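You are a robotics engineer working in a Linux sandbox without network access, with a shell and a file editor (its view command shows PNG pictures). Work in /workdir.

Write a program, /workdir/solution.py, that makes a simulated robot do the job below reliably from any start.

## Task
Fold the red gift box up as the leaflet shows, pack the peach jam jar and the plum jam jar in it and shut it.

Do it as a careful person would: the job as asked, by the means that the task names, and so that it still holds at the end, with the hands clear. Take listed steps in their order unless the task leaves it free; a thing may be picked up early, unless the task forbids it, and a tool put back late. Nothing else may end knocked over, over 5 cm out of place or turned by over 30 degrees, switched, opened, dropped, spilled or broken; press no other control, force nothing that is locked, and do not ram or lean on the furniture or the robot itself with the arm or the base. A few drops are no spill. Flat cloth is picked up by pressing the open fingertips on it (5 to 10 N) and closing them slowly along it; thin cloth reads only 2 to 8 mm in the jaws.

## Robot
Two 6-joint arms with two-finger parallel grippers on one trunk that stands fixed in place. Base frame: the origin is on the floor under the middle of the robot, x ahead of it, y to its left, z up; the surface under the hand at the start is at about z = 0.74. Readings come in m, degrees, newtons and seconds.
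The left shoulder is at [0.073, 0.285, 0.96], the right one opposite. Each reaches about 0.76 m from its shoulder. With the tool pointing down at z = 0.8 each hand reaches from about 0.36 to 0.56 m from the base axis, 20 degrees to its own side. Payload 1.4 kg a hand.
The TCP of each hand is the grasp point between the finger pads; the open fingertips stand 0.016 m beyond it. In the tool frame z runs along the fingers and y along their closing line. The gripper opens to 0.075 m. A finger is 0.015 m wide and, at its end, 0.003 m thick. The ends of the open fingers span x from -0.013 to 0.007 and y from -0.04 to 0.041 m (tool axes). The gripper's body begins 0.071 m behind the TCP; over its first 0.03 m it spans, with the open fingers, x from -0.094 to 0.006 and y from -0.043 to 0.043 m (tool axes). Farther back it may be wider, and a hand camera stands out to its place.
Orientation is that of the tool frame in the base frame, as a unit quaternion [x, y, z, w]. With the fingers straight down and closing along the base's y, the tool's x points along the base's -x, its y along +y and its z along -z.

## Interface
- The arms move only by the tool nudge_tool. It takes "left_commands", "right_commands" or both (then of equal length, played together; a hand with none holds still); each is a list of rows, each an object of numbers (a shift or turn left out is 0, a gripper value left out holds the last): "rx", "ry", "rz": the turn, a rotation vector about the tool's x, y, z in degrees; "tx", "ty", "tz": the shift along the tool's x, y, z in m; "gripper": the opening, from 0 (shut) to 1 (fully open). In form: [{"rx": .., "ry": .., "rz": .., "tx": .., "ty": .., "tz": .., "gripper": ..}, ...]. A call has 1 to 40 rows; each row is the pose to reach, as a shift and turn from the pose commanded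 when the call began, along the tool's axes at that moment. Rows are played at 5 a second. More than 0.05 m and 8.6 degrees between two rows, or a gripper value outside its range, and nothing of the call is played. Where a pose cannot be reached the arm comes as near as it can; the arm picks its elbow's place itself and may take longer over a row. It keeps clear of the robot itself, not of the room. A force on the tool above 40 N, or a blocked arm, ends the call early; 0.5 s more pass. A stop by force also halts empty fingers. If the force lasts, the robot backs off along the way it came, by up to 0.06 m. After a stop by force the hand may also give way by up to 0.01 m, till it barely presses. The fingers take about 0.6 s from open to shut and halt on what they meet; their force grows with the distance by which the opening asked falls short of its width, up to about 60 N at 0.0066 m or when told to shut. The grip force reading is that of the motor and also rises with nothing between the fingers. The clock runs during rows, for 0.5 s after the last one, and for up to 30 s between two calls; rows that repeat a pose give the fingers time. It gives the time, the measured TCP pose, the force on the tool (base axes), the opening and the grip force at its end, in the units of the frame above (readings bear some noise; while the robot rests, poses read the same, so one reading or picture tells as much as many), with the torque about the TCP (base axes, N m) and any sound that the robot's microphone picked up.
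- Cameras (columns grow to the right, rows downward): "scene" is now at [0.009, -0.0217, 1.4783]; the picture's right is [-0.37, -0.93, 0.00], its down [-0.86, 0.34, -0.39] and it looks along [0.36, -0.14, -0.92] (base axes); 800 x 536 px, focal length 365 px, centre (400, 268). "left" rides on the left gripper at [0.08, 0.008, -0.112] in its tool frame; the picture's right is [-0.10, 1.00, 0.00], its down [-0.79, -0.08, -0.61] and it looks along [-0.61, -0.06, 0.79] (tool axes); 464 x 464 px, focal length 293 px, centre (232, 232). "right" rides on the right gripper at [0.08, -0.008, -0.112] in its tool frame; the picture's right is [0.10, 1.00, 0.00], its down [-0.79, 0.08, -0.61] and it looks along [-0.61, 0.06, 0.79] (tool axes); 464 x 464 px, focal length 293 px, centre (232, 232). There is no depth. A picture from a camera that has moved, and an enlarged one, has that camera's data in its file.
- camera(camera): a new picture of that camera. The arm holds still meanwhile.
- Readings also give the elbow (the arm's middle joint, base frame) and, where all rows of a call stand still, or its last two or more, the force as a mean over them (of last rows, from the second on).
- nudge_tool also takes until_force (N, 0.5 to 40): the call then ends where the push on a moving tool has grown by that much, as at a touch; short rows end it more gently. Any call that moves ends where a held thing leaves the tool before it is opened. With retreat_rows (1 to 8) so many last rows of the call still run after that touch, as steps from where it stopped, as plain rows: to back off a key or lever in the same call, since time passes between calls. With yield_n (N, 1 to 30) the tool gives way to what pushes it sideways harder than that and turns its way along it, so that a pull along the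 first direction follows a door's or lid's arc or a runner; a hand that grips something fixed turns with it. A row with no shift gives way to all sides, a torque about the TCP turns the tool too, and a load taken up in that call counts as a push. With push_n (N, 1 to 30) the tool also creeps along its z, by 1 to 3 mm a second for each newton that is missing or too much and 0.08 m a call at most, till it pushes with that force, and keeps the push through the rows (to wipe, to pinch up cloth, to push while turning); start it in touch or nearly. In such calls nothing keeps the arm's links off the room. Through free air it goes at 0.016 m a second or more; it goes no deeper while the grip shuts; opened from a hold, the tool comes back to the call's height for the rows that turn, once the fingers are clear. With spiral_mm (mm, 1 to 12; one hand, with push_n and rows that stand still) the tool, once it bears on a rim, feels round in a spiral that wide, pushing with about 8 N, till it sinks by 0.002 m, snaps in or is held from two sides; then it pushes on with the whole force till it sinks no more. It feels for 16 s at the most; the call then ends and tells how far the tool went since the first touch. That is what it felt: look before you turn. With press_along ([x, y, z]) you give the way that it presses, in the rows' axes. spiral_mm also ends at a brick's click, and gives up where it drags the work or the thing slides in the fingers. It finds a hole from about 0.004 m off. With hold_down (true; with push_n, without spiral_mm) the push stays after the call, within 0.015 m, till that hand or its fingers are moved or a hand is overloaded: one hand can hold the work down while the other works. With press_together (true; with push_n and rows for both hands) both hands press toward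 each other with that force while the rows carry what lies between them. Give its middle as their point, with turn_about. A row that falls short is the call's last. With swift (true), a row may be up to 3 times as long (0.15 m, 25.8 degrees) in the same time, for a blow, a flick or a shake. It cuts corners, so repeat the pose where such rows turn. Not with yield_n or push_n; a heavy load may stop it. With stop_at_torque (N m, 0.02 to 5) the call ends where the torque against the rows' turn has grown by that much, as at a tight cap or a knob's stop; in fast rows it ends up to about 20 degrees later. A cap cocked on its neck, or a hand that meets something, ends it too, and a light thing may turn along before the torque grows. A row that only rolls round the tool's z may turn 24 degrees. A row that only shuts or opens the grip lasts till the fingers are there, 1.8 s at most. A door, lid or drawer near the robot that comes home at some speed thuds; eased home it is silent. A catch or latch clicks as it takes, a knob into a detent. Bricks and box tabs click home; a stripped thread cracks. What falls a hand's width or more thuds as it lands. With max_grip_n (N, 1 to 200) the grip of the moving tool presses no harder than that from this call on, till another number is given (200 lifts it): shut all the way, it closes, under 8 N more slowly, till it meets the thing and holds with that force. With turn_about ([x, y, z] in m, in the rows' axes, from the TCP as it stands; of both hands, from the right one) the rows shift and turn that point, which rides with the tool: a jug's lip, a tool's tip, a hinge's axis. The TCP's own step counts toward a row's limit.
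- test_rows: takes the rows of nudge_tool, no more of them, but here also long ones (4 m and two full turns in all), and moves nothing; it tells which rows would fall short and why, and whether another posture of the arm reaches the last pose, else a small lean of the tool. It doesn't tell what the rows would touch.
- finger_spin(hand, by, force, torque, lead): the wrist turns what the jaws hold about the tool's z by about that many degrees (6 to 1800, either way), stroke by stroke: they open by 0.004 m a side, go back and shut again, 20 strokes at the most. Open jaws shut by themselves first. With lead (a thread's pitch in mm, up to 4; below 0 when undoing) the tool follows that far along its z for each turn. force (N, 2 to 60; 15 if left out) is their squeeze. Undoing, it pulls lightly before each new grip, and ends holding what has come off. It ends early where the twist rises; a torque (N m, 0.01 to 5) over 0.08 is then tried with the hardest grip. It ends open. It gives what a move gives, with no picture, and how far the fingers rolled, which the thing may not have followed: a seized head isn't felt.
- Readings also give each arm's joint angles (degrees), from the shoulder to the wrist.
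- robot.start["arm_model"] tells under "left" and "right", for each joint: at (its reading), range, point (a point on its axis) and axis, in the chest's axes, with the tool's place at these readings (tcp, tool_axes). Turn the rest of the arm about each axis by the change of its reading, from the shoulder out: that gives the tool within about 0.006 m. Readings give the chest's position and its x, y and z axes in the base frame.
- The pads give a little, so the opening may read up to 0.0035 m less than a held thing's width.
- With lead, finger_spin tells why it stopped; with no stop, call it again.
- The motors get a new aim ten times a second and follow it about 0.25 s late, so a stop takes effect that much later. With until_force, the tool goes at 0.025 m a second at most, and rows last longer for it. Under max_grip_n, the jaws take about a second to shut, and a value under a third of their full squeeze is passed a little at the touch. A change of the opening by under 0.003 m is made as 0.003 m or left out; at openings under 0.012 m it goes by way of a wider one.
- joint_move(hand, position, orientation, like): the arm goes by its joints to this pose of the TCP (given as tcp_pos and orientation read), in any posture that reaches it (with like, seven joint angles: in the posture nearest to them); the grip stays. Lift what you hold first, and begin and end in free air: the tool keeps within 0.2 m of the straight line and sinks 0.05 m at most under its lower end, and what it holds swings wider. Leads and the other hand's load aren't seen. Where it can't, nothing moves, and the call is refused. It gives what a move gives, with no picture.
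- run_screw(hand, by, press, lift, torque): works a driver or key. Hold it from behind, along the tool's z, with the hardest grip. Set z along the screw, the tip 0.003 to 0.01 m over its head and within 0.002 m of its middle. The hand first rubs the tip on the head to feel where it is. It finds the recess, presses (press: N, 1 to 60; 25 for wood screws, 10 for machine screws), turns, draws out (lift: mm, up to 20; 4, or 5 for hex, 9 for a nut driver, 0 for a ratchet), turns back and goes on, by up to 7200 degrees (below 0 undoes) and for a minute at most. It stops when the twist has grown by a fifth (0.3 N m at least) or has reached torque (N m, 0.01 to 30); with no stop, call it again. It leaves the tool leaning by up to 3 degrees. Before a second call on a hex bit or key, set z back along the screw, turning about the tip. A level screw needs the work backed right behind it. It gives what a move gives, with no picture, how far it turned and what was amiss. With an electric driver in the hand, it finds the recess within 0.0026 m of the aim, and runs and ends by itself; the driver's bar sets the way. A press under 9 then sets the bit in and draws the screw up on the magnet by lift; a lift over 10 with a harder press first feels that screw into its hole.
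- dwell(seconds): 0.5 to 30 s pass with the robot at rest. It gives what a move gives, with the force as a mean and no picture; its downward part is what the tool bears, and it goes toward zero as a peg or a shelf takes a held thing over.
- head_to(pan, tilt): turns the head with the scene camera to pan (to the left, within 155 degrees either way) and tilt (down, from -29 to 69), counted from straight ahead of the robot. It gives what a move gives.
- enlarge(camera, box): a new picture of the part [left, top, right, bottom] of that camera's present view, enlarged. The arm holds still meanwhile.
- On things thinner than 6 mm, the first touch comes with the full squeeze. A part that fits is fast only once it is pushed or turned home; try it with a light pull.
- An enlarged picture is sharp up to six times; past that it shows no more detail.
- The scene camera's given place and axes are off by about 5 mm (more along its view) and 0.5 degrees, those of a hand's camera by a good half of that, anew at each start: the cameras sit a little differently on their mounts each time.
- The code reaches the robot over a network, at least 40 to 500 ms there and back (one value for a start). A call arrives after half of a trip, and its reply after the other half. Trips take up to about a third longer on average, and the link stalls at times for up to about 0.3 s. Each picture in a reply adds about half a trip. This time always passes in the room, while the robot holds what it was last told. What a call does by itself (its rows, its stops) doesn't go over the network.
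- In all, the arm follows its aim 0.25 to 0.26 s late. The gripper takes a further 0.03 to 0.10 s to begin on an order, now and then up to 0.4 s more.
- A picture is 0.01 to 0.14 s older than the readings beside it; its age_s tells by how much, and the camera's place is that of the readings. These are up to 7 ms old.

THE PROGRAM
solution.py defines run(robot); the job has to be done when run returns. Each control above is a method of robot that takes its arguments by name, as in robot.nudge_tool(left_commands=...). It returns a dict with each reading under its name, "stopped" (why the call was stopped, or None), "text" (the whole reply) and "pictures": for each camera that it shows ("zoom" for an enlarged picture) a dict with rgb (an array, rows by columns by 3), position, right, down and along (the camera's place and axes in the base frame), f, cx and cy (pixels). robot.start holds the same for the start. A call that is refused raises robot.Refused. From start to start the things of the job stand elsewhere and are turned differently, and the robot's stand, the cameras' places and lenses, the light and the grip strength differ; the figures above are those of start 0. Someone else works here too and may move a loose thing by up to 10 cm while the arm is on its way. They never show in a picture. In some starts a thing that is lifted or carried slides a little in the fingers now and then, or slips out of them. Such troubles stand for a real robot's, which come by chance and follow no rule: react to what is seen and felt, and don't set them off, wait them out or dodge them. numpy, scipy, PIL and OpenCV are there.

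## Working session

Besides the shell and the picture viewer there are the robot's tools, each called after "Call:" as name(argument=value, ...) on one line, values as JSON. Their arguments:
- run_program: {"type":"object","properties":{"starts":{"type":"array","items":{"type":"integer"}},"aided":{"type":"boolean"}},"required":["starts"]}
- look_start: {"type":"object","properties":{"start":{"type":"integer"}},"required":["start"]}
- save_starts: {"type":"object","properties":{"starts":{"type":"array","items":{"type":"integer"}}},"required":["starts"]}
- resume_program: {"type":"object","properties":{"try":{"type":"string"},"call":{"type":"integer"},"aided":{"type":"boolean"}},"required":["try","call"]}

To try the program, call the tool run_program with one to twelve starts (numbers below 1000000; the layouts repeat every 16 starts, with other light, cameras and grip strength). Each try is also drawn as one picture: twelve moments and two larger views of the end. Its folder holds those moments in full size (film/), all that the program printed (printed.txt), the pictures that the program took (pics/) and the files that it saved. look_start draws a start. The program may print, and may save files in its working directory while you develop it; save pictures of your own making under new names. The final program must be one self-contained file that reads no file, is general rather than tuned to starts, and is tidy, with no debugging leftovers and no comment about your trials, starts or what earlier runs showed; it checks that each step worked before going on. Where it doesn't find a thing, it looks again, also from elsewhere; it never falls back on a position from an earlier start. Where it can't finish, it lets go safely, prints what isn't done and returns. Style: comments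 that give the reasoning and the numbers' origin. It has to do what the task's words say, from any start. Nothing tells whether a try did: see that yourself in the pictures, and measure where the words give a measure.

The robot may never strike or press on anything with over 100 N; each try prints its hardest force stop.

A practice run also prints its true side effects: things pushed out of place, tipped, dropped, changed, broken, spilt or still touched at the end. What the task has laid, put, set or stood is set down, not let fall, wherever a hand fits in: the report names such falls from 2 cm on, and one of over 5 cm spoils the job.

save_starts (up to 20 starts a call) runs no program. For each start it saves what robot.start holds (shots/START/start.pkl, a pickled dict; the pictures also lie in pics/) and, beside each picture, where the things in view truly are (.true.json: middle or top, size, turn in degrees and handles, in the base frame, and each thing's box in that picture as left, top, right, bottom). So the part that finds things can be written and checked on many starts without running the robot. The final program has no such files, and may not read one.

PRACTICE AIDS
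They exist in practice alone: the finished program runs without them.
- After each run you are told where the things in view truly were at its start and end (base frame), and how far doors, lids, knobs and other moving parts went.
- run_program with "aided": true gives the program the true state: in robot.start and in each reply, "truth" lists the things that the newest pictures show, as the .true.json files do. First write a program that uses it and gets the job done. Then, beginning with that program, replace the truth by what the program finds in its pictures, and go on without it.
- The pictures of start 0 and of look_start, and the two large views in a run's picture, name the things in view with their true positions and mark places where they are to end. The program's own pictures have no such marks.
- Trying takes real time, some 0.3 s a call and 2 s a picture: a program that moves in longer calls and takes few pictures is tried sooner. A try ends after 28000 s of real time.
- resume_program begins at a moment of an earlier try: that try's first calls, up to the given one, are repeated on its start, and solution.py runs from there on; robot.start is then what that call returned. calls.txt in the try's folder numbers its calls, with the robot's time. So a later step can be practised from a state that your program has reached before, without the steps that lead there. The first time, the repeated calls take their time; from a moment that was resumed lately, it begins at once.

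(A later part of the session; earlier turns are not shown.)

```bash
cd /workdir && sed -n 1,370p dev/steps.py
```

```text
# ---------------------------------------------------------------- ways of touching the card

def heel(R, opening=0.0):
    """How far the lowest corner of the fingertips (11 by 3 mm each) lies below their middle."""
    return 5.5 * abs(R[2, 0]) + (3 + opening / 2) * abs(R[2, 1])


def hands_along(direction):
    """Both hands, first the one on whose side this direction points."""
    return ('left', 'right') if direction[1] > 0 else ('right', 'left')


def stances(n):
    """Ways for a hand to press on the card while its wrist leaves room for the other one."""
    own = -Y * SIDE[n]
    out = [turn(Z, -a * SIDE[n]) @ own for a in (40, 10, -20)]
    return ([(leaning(o, o, 32), 40) for o in out] + [(leaning(-X, own, 30), 0)]
            + [(leaning(o, o, 20), 40) for o in out] + [(leaning(-X, own, 15), 0)])


def brace(b, n, spot, R, opening, force=16):
    """Pins the blank to the table."""
    rest = Pose(spot + Z * (CARD + heel(R, opening)), R, opening)
    b.travel(n, rest.but(Z * 25))
    confirm(b)
    b.go(n, [rest.but(Z * 5), rest.but(-Z, force=-2 * Z), rest.but(force=-force * Z)], step=6)
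    show(b, n, 'brace')


def unbrace(b, n):
    free = b.arms[n].aim.but(force=(0, 0, 0))
    b.go(n, [free, free.but(Z * 30)], step=25)


def braced(b, n, poses, **options):
    """Moves one hand while the bracing one resists 40 % of its level push.

    The table's friction takes the rest. Without that share the soft bracing arm would give way.
    """
    hold = b.arms[OTHER[n]].aim
    poses = [row[0] for row in b.arms[n].rows(poses, options.pop('step', 12), 7)]
    b.move({n: poses, OTHER[n]: [hold.but(force=hold.force * Z - 0.4 * p.force * (1, 1, 0)) for p in poses]},
           step=48, deg=8.4, **options)


def steadied(b, n, poses, share, **options):
    """Moves one hand while the other one, which has the work in its grip, resists that push."""
    hold = b.arms[OTHER[n]].aim
    poses = [row[0] for row in b.arms[n].rows(poses, 12, 7)]
    b.move({n: poses, OTHER[n]: [hold.but(force=-share * p.force, lever=p.p - hold.p) for p in poses]},
           step=48, deg=8.4, **options)


def crease_moment(name, angle):
    """N mm to bend a crease: it yields at 13 degrees, with 1.15 for each mm of its length."""
    return 1.15 * np.ptp(OUTLINE[PANEL[name]] @ AXIS[PANEL[name]][:2]) * min(angle / 13, 1)


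def swung(axis, angle):
    """The directions along a panel, away from its crease, and of its inner face."""
    along = cross(Z, axis) * cosd(angle) + Z * sind(angle)
    return along, cross(axis, along)


def lift_edge(b, n, name, crease, width, camera, pitch, push):
    """Raises a flat panel by friction on its edge, far enough for the crease to keep a gap.

    One pad, down on the table, pushes the edge toward the crease and carries it up some 30 degrees.
    A lean of 10 degrees keeps the other finger above the card.
    """
    axis = b.box.R @ AXIS[PANEL[name]]
    out = cross(Z, axis)
    R = turn(axis, -10) @ leaning(camera, camera, pitch)
    pad = R[:, 1] * np.sign(R[:, 1] @ out) * 20

    def at(angle, gap=0.0, up=0.0, push=0.0, down=0.0):
        along, inward = swung(axis, angle)
        force = inward * crease_moment(name, angle) / width * (push > 0) - along * push - Z * down
        return Pose(crease + along * width + out * gap + Z * (heel(R) + up) - pad, R, 40, force)

    b.travel(n, at(0, 7, 20))
    b.go(n, [at(0, 7, 4)] + [at(0, 7, -1, down=1.5)] * 2, step=5)
    felt = np.clip(b.arms[n].p[2] - at(0).p[2], -3, 5)
    braced(b, n, [at(0, 0, felt, f, 2) for f in np.linspace(1, push, 8)] + [at(0, 0, felt, push, 1)]
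           + [at(a, 0, felt, push) for a in range(0, 39, 2)] + [at(38, 0, felt, push)])
    show(b, n, 'lifted')
    braced(b, n, [at(a, 0, felt, f) for a, f in zip((30, 22, 16, 14), np.linspace(push, 0, 5)[1:])] + [at(14, 10, 12)])
    show(b, n, 'let go')


def fold_over(b, n, name, crease, width, camera, pitch, most, press):
    """Wedges the shut fingers under a raised edge and folds the panel right over.

    The fingers lean 30 degrees all the way: first their back carries the edge, pushing it toward
    the crease so that it cannot slide off; from 60 degrees on their tip pushes the panel's face.
    """
    box, axis = b.box, b.box.R @ AXIS[PANEL[name]]
    R = turn(axis, -30) @ leaning(camera, camera, pitch)
    ahead = turn(axis, -30) @ -Z
    under = cross(axis, ahead)

    def at(angle, gap=0.0, force=0.0):
        along, inward = swung(axis, angle)
        edge = crease + Z * CARD / 2 + along * width - inward * CARD / 2
        if angle < 60:
            p = edge + ahead * 16 + under * (4.6 + gap)
        else:
            p = edge - along * 16 - inward * (gap + 3 * abs(inward @ under))
        p[2] = max(p[2], TABLE + heel(R))
        return Pose(p, R, 0, force * (inward - along * np.interp(angle, (25, 60, 110), (1.2, 0.25, 0))),
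                    box.folded({name: angle}))

    start = max(box[name], 8)
    b.travel(n, at(start, 14).but(Z * 25))
    b.go(n, [at(start, 14), at(start), at(start, force=1.5)], step=8)
    bend = crease_moment(name, 90) / (width - 12)
    braced(b, n, [at(a, 0, np.interp(a, (0, 13, 130, most), (0, bend, bend, press * 0.7)))
                  for a in np.arange(start + 4, most, 6)] + [at(most, 0, press)] * 3)
    show(b, n, 'flat')
    rest = rest_angle(most)
    back = [at(a, 0, bend * (a - rest) / (most - rest)) for a in np.arange(most - 10, rest, -12)]
    braced(b, n, back + [at(rest, 6), at(rest, 12).but(Z * 30, box=box.folded({name: rest}))])
    show(b, n, 'rest')


def astride(box, name, u, v, side, pitch):
    """The fingertips at a point of a standing panel, one on each face, the wrist leaning along it."""
    camera = side * cross(Z, level(box.axes(name)[:, 2]))
    return Pose(box.at(u, v, CARD / 2, name), leaning(camera, camera, pitch))


def pinch(b, n, pose, opening=30, depth=45, grip=50, alone=False):
    """Takes a panel by its faces. A box that the other hand doesn't hold may have been moved."""
    b.travel(n, pose.back(depth, opening))
    if alone:
        confirm(b)
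    b.go(n, [pose.but(opening=opening)], step=12)
    b.go(n, [pose] * 3, max_grip_n=grip)
    show(b, n, 'pinched')
    if not 0.8 < b.arms[n].width < 12:
        raise Failed('the %s hand missed the card' % n)
    b.arms[n].holding = pose


def unpinch(b, n, opening=26, back=50, up=0):
    held, b.arms[n].holding = b.arms[n].aim, None
    b.go(n, [held.but(force=held.force / 2)] + [held.back(0, opening)] * 3 + [held.back(back, opening).but(Z * up)],
         max_grip_n=200)


def carried(grip, before, after, force=(0, 0, 0), on='floor'):
    """The pose of a hand that holds a panel fast while the box goes from one state to another."""
    (R0, t0), (R1, t1) = ((box.axes(on), box.at(0, 0, 0, on)) for box in (before, after))
    Q = R1 @ R0.T
    return Pose(t1 + Q @ (grip.p - t0), Q @ grip.R, grip.opening, force, after)


# ---------------------------------------------------------------- moving things about

def fitted(b, box):
    """The box moved toward the robot as far as is needed to keep it off the leaflet."""
    over = max(box.corners()[:, 0].max() - (b.room - 10), 0)
    return box.placed(box.t[0] - over, box.t[1], box.yaw)


def lies_at(b, x, yaw):
    goal = fitted(b, b.box.placed(x, 0, yaw))
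    return np.linalg.norm(goal.t - b.box.t) < 25 and abs(wrap(yaw - b.box.yaw)) < 8


def slide(b, x, yaw):
    """Slides the box toward a place in front of the robot by a panel that stands, as far as one grip goes."""
    box, goal = b.box, fitted(b, b.box.placed(x, 0, yaw))
    change = np.array([*(goal.t - box.t)[:2], wrap(yaw - box.yaw)])

    def stroke(share, name, u, v, n, side, pitch):
        grip = astride(box, name, u, v, side, pitch)
        count = int(np.abs(change * share / (25, 25, 6)).max()) + 2
        states = [fitted(b, box.placed(*(np.array([*box.t[:2], box.yaw]) + change * f)))
                  for f in np.linspace(0, share, count + 1)[1:]]
        pinch(b, n, grip, alone=True)
        b.go(n, [carried(grip, box, state) for state in states], step=15, deg=4)
        show(b, n, 'slid')
        unpinch(b, n)
        b.park(n)

    handles = [('front', u, -100) for u in (45, -45) if box['front'] > 70]
    handles += [(side + ' back ear', 118 * s, 88) for side, s in SIDE.items()
                if box[side + ' back ear'] > 70 and not handles]
    b.first(stroke, [(share, *handle, n, side, pitch) for share in (1, 0.6, 0.3) for pitch in (0, 15, -15, 30)
                     for handle in handles for n in hands_along(box.at(*handle[1:], 0, handle[0])) for side in (1, -1)])
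    look(b)


def shove(b):
    """Pushes the flat blank toward the middle of the table, both fingertips trailing at one of its edges."""
    box = b.box
    wanted = np.array([WORK_X + 25, 0, TABLE]) - box.t

    def push(edge, ahead, opening, n, pitch):
        R, way = leaning(ahead, ahead, pitch), ahead * min(wanted @ ahead, 200)
        start = Pose(edge - ahead * 5.5 * cosd(pitch) + Z * heel(R), R, opening, Z * -2.5)
        b.travel(n, start.but(Z * 25 - ahead * 10, force=(0, 0, 0)))
        confirm(b)
        b.go(n, [start.but(-ahead * 10)] * 2, step=6)
        end = start.but(way, force=ahead * 2 - Z * 2.5, box=box.placed(*(box.t + way)[:2], box.yaw))
        b.go(n, [start.but(force=end.force), end, end.but(Z * 25 - ahead * 8, force=(0, 0, 0))], step=8)
        show(b, n, 'shoved')
        b.park(n)

    edges = [(box.at(0, -124.4), box.V, 60), (box.at(0, 296.5), -box.V, 60)]
    edges += [(box.at(142 * s, 85), -s * box.U, 26) for s in SIDE.values()]
    b.first(push, [(*edge, n, pitch) for edge in sorted(edges, key=lambda edge: -wanted @ edge[1]) if wanted @ edge[1] > 20
                   for n in hands_along(edge[0]) for pitch in (8, 20, 0, 32)])
    look(b)


def take_jar(b, n, name, R, height):
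    """Grips a jar, after a last look at it with the hand's camera, and returns the grip's pose."""
    place = b.jars[name]
    b.travel(n, Pose(place + Z * height, R, 75).back(60))
    if not b.rehearsing:
        place, plain = spot_jar(hand_view(b, n)[0], name, place, 40)
        jarlog(b, name, place, plain)
        if plain < 0.3 or np.linalg.norm(place - b.jars[name]) > 15:
            raise Moved('the %s jar has been moved' % name)
    b.jars = {k: p for k, p in b.jars.items() if k != name}
    grip = Pose(place + Z * height, R, 0)
    b.go(n, [grip.back(45, 75), grip.but(opening=75)], step=12)
    b.go(n, [grip] * 3, max_grip_n=30)
    show(b, n, 'jar')
    if not b.rehearsing and abs(b.arms[n].width - 2 * JAR_RADIUS) > 5:
        raise Failed('the %s hand missed the %s jar' % (n, name))
    b.arms[n].holding = grip
    return grip


def leave_jar(b, n, down, opening, away):
    """Sets the jar down with a light push, so that it stands before the fingers open."""
    b.go(n, [down.but(Z * 8), down.but(Z * 4)] + [down.but(-Z, force=-2 * Z)] * 2, step=12)
    show(b, n, 'down')
    b.arms[n].holding = None
    b.go(n, [down.but(opening=opening)] * 3 + [down.but(away, opening)], step=15, max_grip_n=200)


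def shift_jar(b, name, n):
    """Sets a jar aside, carrying it just clear of the flat card."""
    goal = np.array([max(330, b.room - 420), -450 * SIDE[n], TABLE])

    def carry(heading, pitch):
        camera = turn(Z, heading) @ -X
        grip = take_jar(b, n, name, leaning(camera, camera, pitch), 12)
        down = grip.but((goal - grip.p) * (1, 1, 0))
        b.go(n, [grip.but(Z * 14), down.but(Z * 14)], step=15)
        leave_jar(b, n, down, 75, -60 * grip.R[:, 2])
        b.jars = {**b.jars, name: goal}
        b.park(n)

    b.first(carry, [(heading, pitch) for pitch in (0, 15, -15, 30) for heading in (0, 45, -45, 90, -90)])


# ---------------------------------------------------------------- the creases

def raise_panel(b, name, places, width, holds, push, most, press):
    """Lifts a flat panel's edge and folds it over, so that it springs back to upright.

    places are pairs of a point on the crease and a point for the other hand to press on.
    """
    axis, parent = b.box.R @ AXIS[PANEL[name]], PANELS[PANEL[name]][1]
    postures = [(s * axis, pitch) for pitch in (0, 8, -8, 16, -16, 24) for s in (1, -1)]

    def work(spot, anchor, n, R, opening, hold):
        crease = b.box.at(*spot, 0, parent)
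        brace(b, OTHER[n], b.box.at(*anchor, 0, parent), R, opening, hold)
        if b.box[name] < 6:
            b.first(lambda *posture: lift_edge(b, n, name, crease, width, *posture, push), postures)
            b.box = b.box.folded({name: 10})
        b.first(lambda *posture: fold_over(b, n, name, crease, width, *posture, most, press), postures)
        unbrace(b, OTHER[n])
        b.park(n, OTHER[n])

    hands = hands_along(b.box.at(*places[0][0]) + cross(Z, axis) * width - b.box.at(*places[0][1]))
    b.first(work, [(*place, n, *stance, hold) for hold in holds for n in hands for place in places
                   for stance in stances(OTHER[n])])


def raise_back_ear(b, side):
    s, name = SIDE[side], side + ' back ear'
    push = min(6 + b.tries[raise_back_ear, side], 10)
    raise_panel(b, name, [((90 * s, 82), (u * s, 85)) for u in (-30, -70)], 52, (16, 13), push, 174, 7)
    look(b, 'left back ear', 'right back ear')


def raise_front(b):
    near = -np.sign(b.box.U[0])
    raise_panel(b, 'front', [((u * near, -56.5), (w * near, 20)) for u, w in ((25, 25), (50, 0))],
                68, (19,), 10.5, 166, 16)
    # The floor has pushed the ears outward.
    b.box = b.box.folded({side + ' front ear': -34 for side in SIDE})
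    look(b, 'front', 'left front ear', 'right front ear')


def begin_folding(b):
    """Raises the front wall. Where the hands can't get at it, the blank is turned by a back ear, or pushed."""
    ways = [(raise_back_ear, side) for side in SIDE]
    if max(b.box[side + ' back ear'] for side in SIDE) > 70:
        ways = [(slide, max(360, b.room - 370), 0 if abs(b.box.yaw) < 90 else 180)]
    for step, *arguments in [(raise_front,), *ways]:
        try:
            return step(b, *arguments)
        except Unfit:
            if not b.parked():
                raise
    shove(b)


def turn_front_ear(b, side):
    """Creases a front ear in the air: it is pinched and rolled round its upright hinge."""
    s, name = SIDE[side], side + ' front ear'

    def roll(n, most, facing):
        start = b.box
        box = start.folded({'front': 90})   # the upright fingers draw the wall upright
        grip = astride(box, name, 135 * s, -98, facing * s, 0)
        rest = rest_angle(most) if most > 100 else box[name] + rest_angle(most - box[name])
        pinch(b, n, grip, 34)
        angles = [*np.arange(box[name], most, 7), most, most]
        b.go(n, [carried(grip, box, box.folded({name: a}), on=name) for a in angles], deg=8.3)
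        show(b, n, 'rolled')
        b.go(n, [carried(grip, box, box.folded({name: a}), on=name) for a in [*np.arange(most, rest, -7), rest]], deg=8.3)
        unbrace(b, OTHER[n])
        unpinch(b, n, 20)
        b.box = start.folded({name: rest})
        show(b, n, 'rest')

    def work(most, n, hold, R, opening):
        brace(b, OTHER[n], b.box.at(*hold), R, opening, 12)
        b.first(lambda facing: roll(n, most, facing), [(1,), (-1,)])
        b.park(n, OTHER[n])

    b.first(work, [(most, side, hold, *stance) for most in (170, 90, 60, 50, 40) if most > b.box[name] + 40
                   for hold in ((-60 * s, 90), (-60 * s, 170), (-150 * s, 0)) for stance in stances(OTHER[side])[:3]])
    look(b, name)


def raise_back(b):
    """Cranks the back wall up by its ears, hand over hand, and keeps hold of it.

    The wall cannot be folded over like the front one, since the lid hangs on it, so it would not
    stay up. A hand turns with its ear, up to a pitch of 50 degrees. The wall is left 2 degrees
    short of upright, so that the wings clear the side walls as these are rolled in.
    """

    def stage(n, pitch, holder):
        box, name = b.box, n + ' back ear'
        grip = astride(box.folded({name: 91}), name, 122 * SIDE[n], 96.5, SIDE[n], pitch)
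        tipped, start = box['floor'], box['back'] - box['floor']
        most = min(start + 50 - max(pitch, 0), 88)
        pinch(b, n, grip, 34, alone=not holder)
        if holder:
            b.go(n, [grip.but(force=-3 * Z)])
            unpinch(b, holder)
            b.park(holder)
        # The push keeps the floor down; while the grip is behind the crease, a harder one would twist it loose.
        states = {a: box.folded({'floor': max(tipped - a, 0), 'back': max(a, tipped)}) for a in np.linspace(start, most, 12)}
        b.go(n, [carried(grip, box, state, -Z * np.interp(a, (20, 60), (4, 6)), 'back') for a, state in states.items()])
        show(b, n, 'cranked %.0f' % most)
        goal = fitted(b, b.box.placed(WORK_X - 5, box.t[1], box.yaw))
```

```bash
cd /workdir && sed -n 371,710p dev/steps.py; cat dev/truth.py dev/all.py
```

```text
        if goal.apart(box) > 10:
            push = unit(goal.t - box.t) * 1.5 - Z * 3
            b.go(n, [carried(grip, box, b.box, push, 'back'), carried(grip, box, goal, push, 'back'),
                     carried(grip, box, goal, -5 * Z, 'back')], step=10)
            show(b, n, 'shifted')

    n, holder = 'right', None
    for _ in range(6):
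        try:
            b.first(stage, [(n, pitch, holder) for pitch in range(int(max(-16, b.box['back'] - 44)), 40, 4)])
            n, holder = OTHER[n], n
        except Failed as error:
            if b.arms[n].holding or not holder:
                raise
            trouble(b, 'stage', error)
            let_go(b, n)
            b.park(n)
        look(b, 'back')
        if b.box['back'] > 83:
            return holder
    raise Failed('the back wall would not come up')


def roll_side(b, n):
    """Rolls a side wall up and over the ears till its tabs click, and keeps hold of it.

    The other hand holds the box and tips it, so that the fingers get under the flat wall. One
    fingertip then raises the wall and leads the inner wall over the top and down, while the other
    finger keeps the outer wall from springing back. At last the jaws squeeze both together.
    """
    s, m, box = SIDE[n], OTHER[n], b.box
    out, axis = box.U * s, -box.V * s
    hold = b.arms[m].aim

    def work(pitch, steep):
        def at(u, z, lean, opening, force=(0, 0, 0), angles=None):
            """The pose that has the inner finger's tip at this place."""
            late = np.interp(sum(angles), (60, 150), (0, 1)) if angles else 0
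            R = turn(axis, -lean) @ leaning(-box.V, -box.V, pitch + (45 - pitch) * late)
            apart = R[:, 1] * np.sign(R[:, 1] @ out) * (opening / 2 + 1.5)
            state = box.folded(dict(zip((n + ' outer', n + ' top', n + ' inner'), angles))) if angles else None
            return Pose(box.at(u * s, 8 + 26 * late, z) + apart, R, opening, force, state)

        def leading(outer, over, lean, opening=None):
            """The inner fingertip on the inner wall, which is turned by over from the outer one."""
            angles = (outer, min(over, 90), max(over - 90, 0))
            state = box.folded(dict(zip((n + ' outer', n + ' top', n + ' inner'), angles)))
            face = state.axes(n + ' inner')[:, 2]
            reach = 42
            tip = state.at((168 + reach) * s, 8, 0, n + ' inner') - face * (1.5 + 3 * abs(face[2]))
            u, _, z = box.R.T @ (tip - box.t) * (s, 1, 1)
            if opening is None:
                opening = max((96.3 - u) / cosd(lean) - 3, 0)
            force = np.interp(over, (10, 25), (1.2, 3))
            return at(u, z, lean, opening, face * force, angles)

        def wedging(outer):
            """The wall's free edge on the back of the shut fingers, 25 mm from their tips."""
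            u = 93.3 + 141 * cosd(outer) - 25 * sind(steep) + 4.5 * cosd(steep)
            z = 141 * sind(outer) - 25 * cosd(steep) - 4.5 * sind(steep)
            return at(u, max(z, 7), steep, 0, -out * 1.0 + Z * 0.6, (outer, 0, 0))

        tipped = box.turned(turn(axis, 5.5), box.at(-93.3 * s, 0))
        b.go(m, [carried(hold, box, tipped, -3 * Z)], deg=2, touch=PALM)
        b.travel(n, at(256, 30, steep, 0))
        b.go(n, [at(252, 7, steep, 0), at(220, 7, steep, 0), wedging(12).but(force=(0, 0, 0))], step=8)
        show(b, n, 'under')
        b.go(m, [carried(hold, box, box.folded({n + ' outer': 12}), -8 * Z)], deg=2, touch=PALM)
        show(b, n, 'level')
        for part in ([wedging(a) for a in range(14, 90 - steep, 6)],
                     [leading(a, 8, 30, 0) for a in range(95 - steep, 91, 6)],
                     [leading(90, a, 28, np.interp(a, (10, 50), (0, 70))) for a in range(10, 51, 10)],
                     [leading(90, a, 28, np.interp(a, (80, 100), (70, 56))) for a in range(60, 101, 10)],
                     [leading(90, a, np.interp(a, (100, 150), (28, 0))) for a in range(109, 131, 7)],
                     [leading(90, a, np.interp(a, (100, 150), (28, 0))) for a in range(137, 173, 7)]):
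            b.go(n, part, step=10, max_grip_n=60)
            show(b, n, 'roll %s' % [round(part[-1].box[n + k]) for k in (' outer', ' top', ' inner')])
        clamp = at(88.4, 28, 0, 0, angles=(90, 90, 90))
        b.go(n, [clamp] * 5, max_grip_n=60, touch=PALM)
        show(b, n, 'clamped')
        b.go(n, [clamp] * 4, max_grip_n=6, touch=PALM)
        show(b, n, 'loose')
        press, clicks = box.V * 0.25 - Z, b.clicks
        for z, f, lever in ((6, 5, 20), (12, 6, 20), (14, 12, 70), (15, 18, 80), (16, 24, 80), (17, 26, 80)):
            b.go(n, [clamp.but(-Z * z, force=press * f, lever=-clamp.R[:, 2] * lever)] * 3, touch=PALM)
            show(b, n, 'press %d' % f)
            if f > 20 and (b.rehearsing or b.clicks >= clicks + 2):
                break
        b.go(n, [clamp.but(-Z * 12, lever=0)] * 2 + [clamp.but(-Z * 8, 14)] * 3, touch=PALM)
        b.go(n, [clamp.but(-Z * 8)] * 4, max_grip_n=60, touch=PALM)
        b.arms[n].holding = clamp
        b.box = b.box.folded({n + ' top': 81, n + ' inner': 99})
        show(b, n, 'held')

    b.first(work, [(pitch, steep) for pitch in (26, 30, 22, 35) for steep in (40, 32)])


def raise_walls(b):
    """Raises the back wall and rolls in the side walls, which lock the ears and so hold the box together."""
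    standing = [n for n in SIDE if b.box[n + ' outer'] > 80]
    if standing:
        n = standing[0]
        pinch(b, n, astride(b.box, n + ' outer', 120 * SIDE[n], 30, SIDE[n], 45).but(-b.box.U * SIDE[n] * 3), 26, 80, 60, True)
    else:
        holder = raise_back(b)
        n = OTHER[holder]
        roll_side(b, n)
        unpinch(b, holder)
        b.park(holder)
        look(b, 'back')
        checkpoint(b, 'side1')
    roll_side(b, OTHER[n])
    for n in SIDE:
        unpinch(b, n, 26, 60, 35)
    b.park()
    look(b, 'left outer', 'right outer')


# ---------------------------------------------------------------- packing and shutting

def pack_jar(b, name, n):
    """Sets a jar into this hand's half of the box. The hand leans back from the standing lid."""
    s = SIDE[n]
    u = s * np.clip(62 + s * min(b.packed.values(), default=-31 * s), 31, 50)

    def carry(pitch, heading):
        box, camera = b.box, turn(Z, heading * s) @ -X
        grip = take_jar(b, n, name, leaning(camera, camera, pitch), 15)
        confirm(b)
        down = Pose(box.at(u, 0, CARD + 15), leaning(-box.V, -box.V, pitch))
        beside = down.but(box.U * s * 150 - box.V * 30 + Z * 10)
        b.go(n, [grip.but(Z * 13), beside], step=20, deg=5)
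        b.go(n, [beside.but(Z * 72), down.but(Z * 82), down.but(Z * 82)], step=18)
        show(b, n, 'above')
        confirm(b)
        leave_jar(b, n, down, 63, Z * 70 - box.V * 15)
        b.park(n)

    b.first(carry, [(pitch, heading) for pitch in (26, 32, 38) for heading in (0, -30, 30, -60)])
    look(b)


def on_face(box, name, u, v, R, opening, finger, force=0.0):
    """The pose that has one fingertip, the one toward finger, on a panel's outer face."""
    face = box.axes(name)[:, 2]
    tip = box.at(u, v, 0, name) - face * (5.5 * abs(R[:, 0] @ face) + 1.5 * abs(R[:, 1] @ face))
    return Pose(tip - R[:, 1] * np.sign(R[:, 1] @ finger) * (opening / 2 + 1.5), R, opening, face * force, box)


def fork(box, name, u, v, R, margin, force):
    """One fingertip pushes a flap of the lid; the other one stays a margin behind the lid."""
    inward = box.axes('lid')[:, 2]
    shut = on_face(box, name, u, v, R, 0, inward)
    opening = max(((shut.p - box.at(0, 180, 0, 'lid')) @ inward + margin) / abs(R[:, 1] @ inward), 0)
    pose = on_face(box, name, u, v, R, opening, inward, force)
    return pose.but(force=pose.force - inward * min(pose.force @ inward, 0) * (margin < 3), box=box)


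def from_side(box, n, steep, facing):
    """Tool axes for a hand that lies in the lid's plane and points inward and toward its hinge."""
    out, up, inward = (box.axes('lid') * (SIDE[n], 1, 1)).T
    ahead, closing = -out * cosd(steep) - up * sind(steep), inward * facing * SIDE[n]
    return np.c_[cross(closing, ahead), closing, ahead]


def fold_wing(b, n, steep, facing):
    """Leads a wing round its crease and clamps it flat on the lid."""
    s, name, box = SIDE[n], n + ' wing', b.box
    R, inward = from_side(box, n, steep, facing), box.axes('lid')[:, 2]

    def at(angle, force=2.6):
        pose = fork(box.folded({name: angle}), name, 127 * s, 190, R, np.interp(angle, (105, 135), (16, 0)), force)
        return pose.but(inward * np.interp(angle, (0, 20, 90, 135), (0, 5, 5, 0)), box=pose.box)

    start = at(box[name], 0)
    b.travel(n, start.but(-inward * 16).back(45))
    b.go(n, [start.but(-inward * 16), start.but(-inward * 3)], step=12)
    for part in np.array_split(np.arange(box[name] + 5, 165, 6), 6):
        steadied(b, n, [at(a) for a in part], 0.8, max_grip_n=50)
        show(b, n, 'wing %.0f' % part[-1])
    steadied(b, n, [Pose(box.at(40 * s, 190, 5, 'lid'), R, 0, box=box.folded({name: 172}))] * 4, 0)
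    show(b, n, 'wing flat')


def lower_lid(b, angle, names):
    box = b.box
    states = [box.folded({'lid': a}) for a in np.linspace(box['lid'], angle, int((angle - box['lid']) / 4) + 2)[1:]]
    b.move({n: [carried(b.arms[n].aim, box, state, b.arms[n].aim.force, 'lid') for state in states] for n in names})


def free_wing(b, n):
    """Draws a hand out sideways; the wing springs into the box."""
    loose, out = b.arms[n].aim.but(opening=20, force=(0, 0, 0)), b.box.U * SIDE[n]
    b.go(n, [loose] * 2 + [loose.but(out * 75, box=b.box.folded({n + ' wing': 92}))], step=12, max_grip_n=200)
    show(b, n, 'wing free')


def shut_lid(b, n):
    m = OTHER[n]
    postures = [(steep, facing) for steep in (30, 40, 20, 50) for facing in (-1, 1)]

    def hold(*posture):
        pinch(b, m, Pose(b.box.at(66 * SIDE[m], 205, CARD / 2, 'lid'), from_side(b.box, m, *posture)), 36, 70, alone=True)

    def first_wing(*posture):
        fold_wing(b, n, *posture)
        unpinch(b, m, 32, 85)
        b.first(second_wing, postures)

    def second_wing(*posture):
        fold_wing(b, m, *posture)
        lower_lid(b, 47, SIDE)
        show(b, n, 'lowered')
        free_wing(b, m)
        b.first(tuck, [(pitch, facing) for pitch in (15, 25, 0) for facing in (1, -1)])

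    def tuck(pitch, facing):
        box, own = b.box, b.box.U * SIDE[m]
        R = turn(box.U, 18) @ leaning(own * facing, own, pitch)
        u = 42 * SIDE[m]

        def at(angle, force=4.6, margin=14):
            return fork(box.folded({'tuck': angle}), 'tuck', u, 273, R, margin, force)

        b.travel(m, at(0, 0).but(Z * 30))
        b.go(m, [at(0, 0).but(Z * 4)], step=10)
        for part in np.array_split(np.arange(6, 119, 7), 3):
            steadied(b, m, [at(a) for a in part], 1)
            show(b, m, 'tuck %.0f' % part[-1])
        steadied(b, m, [at(118, 6)] * 2, 1)
        show(b, m, 'tuck stop')
        steadied(b, m, [at(116, 6, 7), at(116, 5, 4)] + [at(116, 0, 2).but(force=R[:, 2] * 2)] * 2, 0.5)
        show(b, m, 'forked')
        b.go(n, [b.arms[n].aim.but(force=(0, 0, 0))])
        free_wing(b, n)
        lower_lid(b, 65, [m])
        show(b, m, 'tuck in')
        b.go(m, [on_face(b.box.folded({'lid': a, 'tuck': 90 + (90 - a) * 0.7}), 'lid', u, 200, R, 66, box.V, f)
                 for a, f in ((66, 3), (68, 3), (72, 4), (77, 4), (82, 4), (86, 5), (90, 6), (90, 10), (90, 12), (90, 12))])
        show(b, m, 'pressed')
        b.go(m, [b.arms[m].aim] * 10)
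        show(b, m, 'pressed')
        unbrace(b, m)
        show(b, m, 'left')
        b.park()

    b.first(hold, [(steep, facing) for steep in (45, 35) for facing in (-1, 1)])
    b.first(first_wing, postures)
    look(b, 'lid', 'tuck', 'left wing', 'right wing')


# ---------------------------------------------------------------- the whole job

WORK_X = 385   # the floor's middle, where both hands reach all panels
JARS = ('peach', 'plum')


def let_go(b, n):
    """Frees a hand from whatever it touches. A jar is first put back where it was taken."""
    arm = b.arms[n]
    grip, arm.holding = arm.holding, None
    if grip and arm.width > 40:
        b.go(n, [arm.aim.but(force=(0, 0, 0)), grip.but(Z * max(arm.p[2] - grip.p[2], 14))], touch=HAND)
        leave_jar(b, n, grip, 75, Z * 60)
    elif np.linalg.norm(arm.p - PARK[n].p) > 40:
        loose = Pose(arm.p, arm.R, np.clip(arm.width + 20, 24, 75))
        b.first(lambda away: b.go(n, [loose] * 3 + [away], step=12, touch=HAND, max_grip_n=200),
                [(loose.back(80),), (loose.back(45).but(Z * 35),), (loose.but(Z * 70),), (loose.back(40),)])


def retreat(b):
    """Brings both hands clear of the work after a step has gone wrong."""
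    for n in sorted(SIDE, key=lambda n: b.arms[n].holding is not None):
        for move in (let_go, Bot.park):
            try:
                move(b, n)
            except (Unfit, Failed, b.robot.Refused) as error:
                trouble(b, 'retreat', error)
    b.home()


def take_stock(b):
    """Finds the jars that are not in the box yet."""
    find_jars(b, [name for name in JARS if name not in b.packed])
    for name, place in b.jars.items():
        u, v, _ = b.box.R.T @ (place - b.box.t)
        if abs(u) < 65 and abs(v) < 35 and min(b.box[side + ' outer'] for side in SIDE) > 80:
            b.packed[name] = u
    b.jars = {name: place for name, place in b.jars.items() if name not in b.packed}


def next_step(b):
    """The first thing that is still to be done, and its arguments, judged from what has been seen."""
    box, shots = b.box, min(len(arm.shots) for arm in b.arms.values())
    flat = [side for side in SIDE if box[side + ' outer'] < 80]
    hands = {name: hands_along(place - sum(b.jars.values()) / 2 * (len(b.jars) - 1))[0] for name, place in b.jars.items()}
    if not b.jars and box['lid'] > 85:
        return None
    if shots < 6:
        return calibrate, POSTURES, 20
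    for name, place in b.jars.items():
        if flat and abs(place[1]) < 420:
            return shift_jar, name, hands[name]
    if box['front'] < 75:
        return begin_folding,
    front_ears = [side for side in flat if box[side + ' front ear'] < 82]
    # With the leaflet near, the front wall is so close to the robot that each ear is turned away first.
    yaw = -90 + 45 * SIDE[front_ears[0]] if front_ears and b.room < 640 else -90
    if not lies_at(b, WORK_X, yaw) and box['floor'] < 10:
        return slide, WORK_X, yaw
    if not b.tries[calibrate, POSTURES[1::2], 4]:
        return calibrate, POSTURES[1::2], 4
    if front_ears:
        return turn_front_ear, front_ears[0]
    for side in flat:
        if box[side + ' back ear'] < 83 - 5 * b.tries[raise_back_ear, side]:
            return raise_back_ear, side
    if flat:
        return raise_walls,
    for name in b.jars:
        return pack_jar, name, hands[name]
    return shut_lid, 'right'


def work(b):
    while True:
        take_stock(b)
        step = next_step(b)
        checkpoint(b, step)
        if step is None:
            return
        b.tries[step] += 1
        if b.tries[step] > 8:
            raise Failed('%s keeps failing' % step[0].__name__.replace('_', ' '))
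        try:
            step[0](b, *step[1:])
        except (Unfit, Failed, Moved, b.robot.Refused) as error:
            trouble(b, step[0].__name__, error)
            retreat(b)
            look(b, *loose_panels(b.box))


# ---------------------------------------------------------------- DEV: truth and log
import os, time, pickle, traceback
np.set_printoptions(precision=1, suppress=True, linewidth=200)
LOG=open('log.txt','w'); DRY=False; TRUE={}; ANG={}; FRESH=set(); GAUGE=[np.eye(3),np.zeros(3)]; OVERRIDE=False; CNT=Counter()
def log(*a): print(*a,file=LOG); LOG.flush()
def dump(kind,d):
    CNT[kind]+=1; os.makedirs('data',exist_ok=True); pickle.dump(d,open('data/%s%03d.pkl'%(kind,CNT[kind]),'wb'))
def trace(b,step,option,why):
    if 'travel' in step.__qualname__ or ('shoot' in step.__qualname__ and not DRY): return
    if not why or (DRY and not b.rehearsing): log('   no' if why else 'FIT',step.__qualname__.replace('.<locals>',''),[o if isinstance(o,str) else np.round(o[:,2] if np.ndim(o)==2 else o,2).tolist() if isinstance(o,(int,float,tuple,np.ndarray,np.number)) else '.' for o in option],why or '')
def spy(b,r):
    extra=[l for l in r.get('text','').split('\n') if l and not l.startswith(('left_','right_','chest','head','t:','left joints','right joints','stops so far'))]
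    if extra and 'nudge' not in extra[0] and not r.get('pictures'): log('  TEXT',extra)
def absorb(r):
    FRESH.clear()
    for t in r.get('truth',[]):
        k=t['name'].replace('red gift box ',''); TRUE[k]=t
        if 'now' in t:
            k=k.replace('wall top','top').replace(' wall','').replace('lid wing','wing').replace(' flap',''); ANG[k]=t['now']; FRESH.add(k)
def ab(k): return ''.join(w[0] for w in k.split()).upper() if ' ' in k else k
def angles(): return ' '.join('%s=%.0f'%(ab(k),ANG[k]) for k in sorted(FRESH) if abs(ANG[k])>1.6)
def gauged(t): p=GAUGE[0]@(np.array(t['centre'])*1000)+GAUGE[1]; p[2]=TABLE; return p
def true_state():
    t=TRUE['red gift box']; box=Box(GAUGE[0]@turn(Z,t['yaw']),gauged(t)).folded(ANG)
    if 8<t.get('tilt',0)<40 and abs(t['tilt']-box['back'])<6: box=box.folded({'floor':t['tilt']}); box=Box(box.R,box.t-(box.at(0,0,1.5)-box.t)*(1,1,0),box.angles)
    return box
def show(b,n,tag=''):
    if b.rehearsing or DRY: return
    a=b.arms[n]; L=b.box.R.T; tail=''
    if TRUE: t=true_state(); tail='| %s | box %s %d %s'%(angles(),(L@(t.t-b.box.t))[:2].round(0),round(wrap(t.yaw-b.box.yaw)),TRUE['red gift box']['tilt'])
    log(tag,n[0],'t%.0f'%b.reply['t'],'tip',L@(a.p-b.box.t),'err',L@(a.p-a.aim.p),'F',L@a.force,'w%.1f/%.0f'%(a.width,b.reply[n+'_grip_force']),tail)
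def shot(b,n,view,seen,found):
    a=b.arms[n]; log('shot',n[0],'found %d/%d'%(found.sum(),len(found)),'off',(seen.t+seen.R@seen.R.T@(a.p-seen.t)*0+seen.R@b.box.R.T@(a.p-b.box.t)-a.p),rotvec(seen.R@b.box.R.T),'lag',a.q-a.command,'dp',a.p-a.aim.p)
    dump('sag',(n,a.q,a.command))
def jarlog(b,name,place,plain):
    log('jar seen',name,'%.2f'%plain,'vs scene',(place-b.jars[name])[:2],'vs truth',(place-gauged(TRUE[name+' jam jar']))[:2] if TRUE else '')
def trouble(b,where,e):
    if not DRY and where!='retreat': b.robot.enlarge(camera='scene',box=[220,110,580,420]); log('PIC',b.robot.n,angles())
    log('TROUBLE',where,repr(e),'t%.0f'%b.reply['t'],[(f.name,f.lineno) for f in traceback.extract_tb(e.__traceback__) if f.name not in('first','work','go','<lambda>')][-5:])
_track=track
def track(view,box,doubtful):
    got,share=_track(view,box,doubtful); caller=traceback.extract_stack()[-2].name
    est=' '.join('%s=%.0f'%(ab(k),got[k]) for k in PANEL if abs(got[k])>2.5)
    if not TRUE: log('see',caller,'%.2f'%share,got.t[:2],'%.1f'%got.yaw,est); t=None
    else:
        t=true_state(); d={k:got[k]-t[k] for k in FRESH}; worst={ab(k):round(v) for k,v in d.items() if abs(v)>2.5}
        bad=got.apart(t)>5 or (caller=='look' and any(abs(v)>7+5*('ear' in k) for k,v in d.items() if 'top' not in k and 'inner' not in k))
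        log('SEE-BAD' if bad else 'see',caller,CNT['look']+1,'%.2f'%share,(got.t-t.t)[:2],'%.1f'%wrap(got.yaw-t.yaw),worst or '')
        if bad and OVERRIDE: got,share=got.placed(*t.t[:2],t.yaw).folded({k:t[k] for k in [*FRESH,'floor']}),1
    dump('look',dict(pic=dict(LAST[0],rgb=cv2.imencode('.png',LAST[0]['rgb'])[1]),R=view.R,eye=view.eye,free=cv2.imencode('.png',np.uint8(view.free))[1],prior=(box.R,box.t,box.angles),doubtful=doubtful,true=t and (t.R,t.t,t.angles),fresh=set(FRESH),caller=caller))
    return got,share
LAST=[None]
class Counted:
    def __init__(s,robot,n=0): s._r,s.n,s.start=robot,n,robot.start; s.Refused=getattr(robot,'Refused',KeyError); absorb(robot.start)
    def __getattr__(s,k):
        def f(**kw):
            r=getattr(s._r,k)(**kw); s.n+=1; absorb(r or {})
            if r and r.get('pictures'): LAST[0]=list(r['pictures'].values())[-1]
            return r
        return f
def startno(): return int(os.getcwd().split('start')[-1]) if 'start' in os.getcwd() else int(os.environ.get('ST',2))
def checkpoint(b,step):
    tag=step if isinstance(step,str) else step[0].__name__+''.join('_'+a for a in step[1:] if isinstance(a,str)) if step else 'done'
    est=' '.join('%s=%.0f'%(ab(k),b.box[k]) for k in PANEL if abs(b.box[k])>2.5)
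    if DRY: return log('--',tag,b.box.t[:2].round(0),round(b.box.yaw),est)
    def flat(v): return ('Pose',dict(vars(v),box=None)) if isinstance(v,Pose) else ('Box',v.R,v.t,v.angles) if isinstance(v,Box) else v
    d={k:v for k,v in vars(b).items() if k not in('robot','reply','arms','box','overview','tries')}
    arms={n:dict({k:flat(v) for k,v in vars(a).items()},shots=[tuple(map(flat,s)) for s in a.shots]) for n,a in b.arms.items()}
    tries={(k[0].__name__,*k[1:]):v for k,v in b.tries.items()}; o=b.overview
    os.makedirs('ck',exist_ok=True); pickle.dump((d,arms,flat(b.box),tries,(o.R,o.eye),b.robot.n,TRUE,ANG,GAUGE),open(f'ck/{b.robot.n}.pkl','wb'))
    log('==',tag,'call',b.robot.n,'t%.0f'%b.reply['t'],'cpu%.0f'%time.process_time(),b.box.t[:2].round(0),round(b.box.yaw),est,'| jars',{k:(p-gauged(TRUE[k+' jam jar']))[:2].round(0).tolist() for k,p in b.jars.items() if np.linalg.norm(p-gauged(TRUE[k+' jam jar']))>3.5} if TRUE else '',{k:round(v) for k,v in b.packed.items()} or '')
def resume(robot,run,call):
    d,arms,box,tries,frame,n,t,a,g=pickle.load(open(f'/workdir/runs/{run}/ck/{call}.pkl','rb'))
    def un(v): return Pose(**v[1]) if isinstance(v,tuple) and isinstance(v[0],str) and v[0]=='Pose' else Box(*v[1:]) if isinstance(v,tuple) and isinstance(v[0],str) and v[0]=='Box' else v
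    b=Bot.__new__(Bot); vars(b).update(d); b.robot,b.reply,b.box=Counted(robot,n),robot.start,un(box); TRUE.update(t); ANG.update(a); GAUGE[:]=g; b.arms={}
    for k,st in arms.items(): b.arms[k]=Arm.__new__(Arm); vars(b.arms[k]).update({x:un(v) for x,v in st.items() if x!='shots'},shots=[tuple(map(un,s)) for s in st['shots']])
    b.tries=Counter({(globals()[k[0]],*k[1:]):v for k,v in tries.items() if k[0] in globals()})
    class F: R,eye=frame
    b.overview=F
    if not DRY: scene_view(b)
    return b
def begin(robot):
    b=Bot(Counted(robot)); b.home(); survey(b)
    if TRUE:
        t=true_state(); GAUGE[0]=b.box.R@t.R.T; GAUGE[1]=b.box.t-GAUGE[0]@t.t
        log('survey',(b.box.t-t.t)[:2],'%.1f'%wrap(b.box.yaw-t.yaw),'room',b.room,'vs',[590,780,720,620,720,760,625,670,750,600,740,710,770,720,690,680][startno()%16])
    return b
def run(robot):
    if DRY: return main(robot)
    try: main(robot)
    except Exception as e:
        log('ERROR',repr(e),[(f.name,f.lineno) for f in traceback.extract_tb(e.__traceback__) if f.name!='first'])
        robot.camera(camera='scene')


def main(robot):
    work(begin(robot))
```

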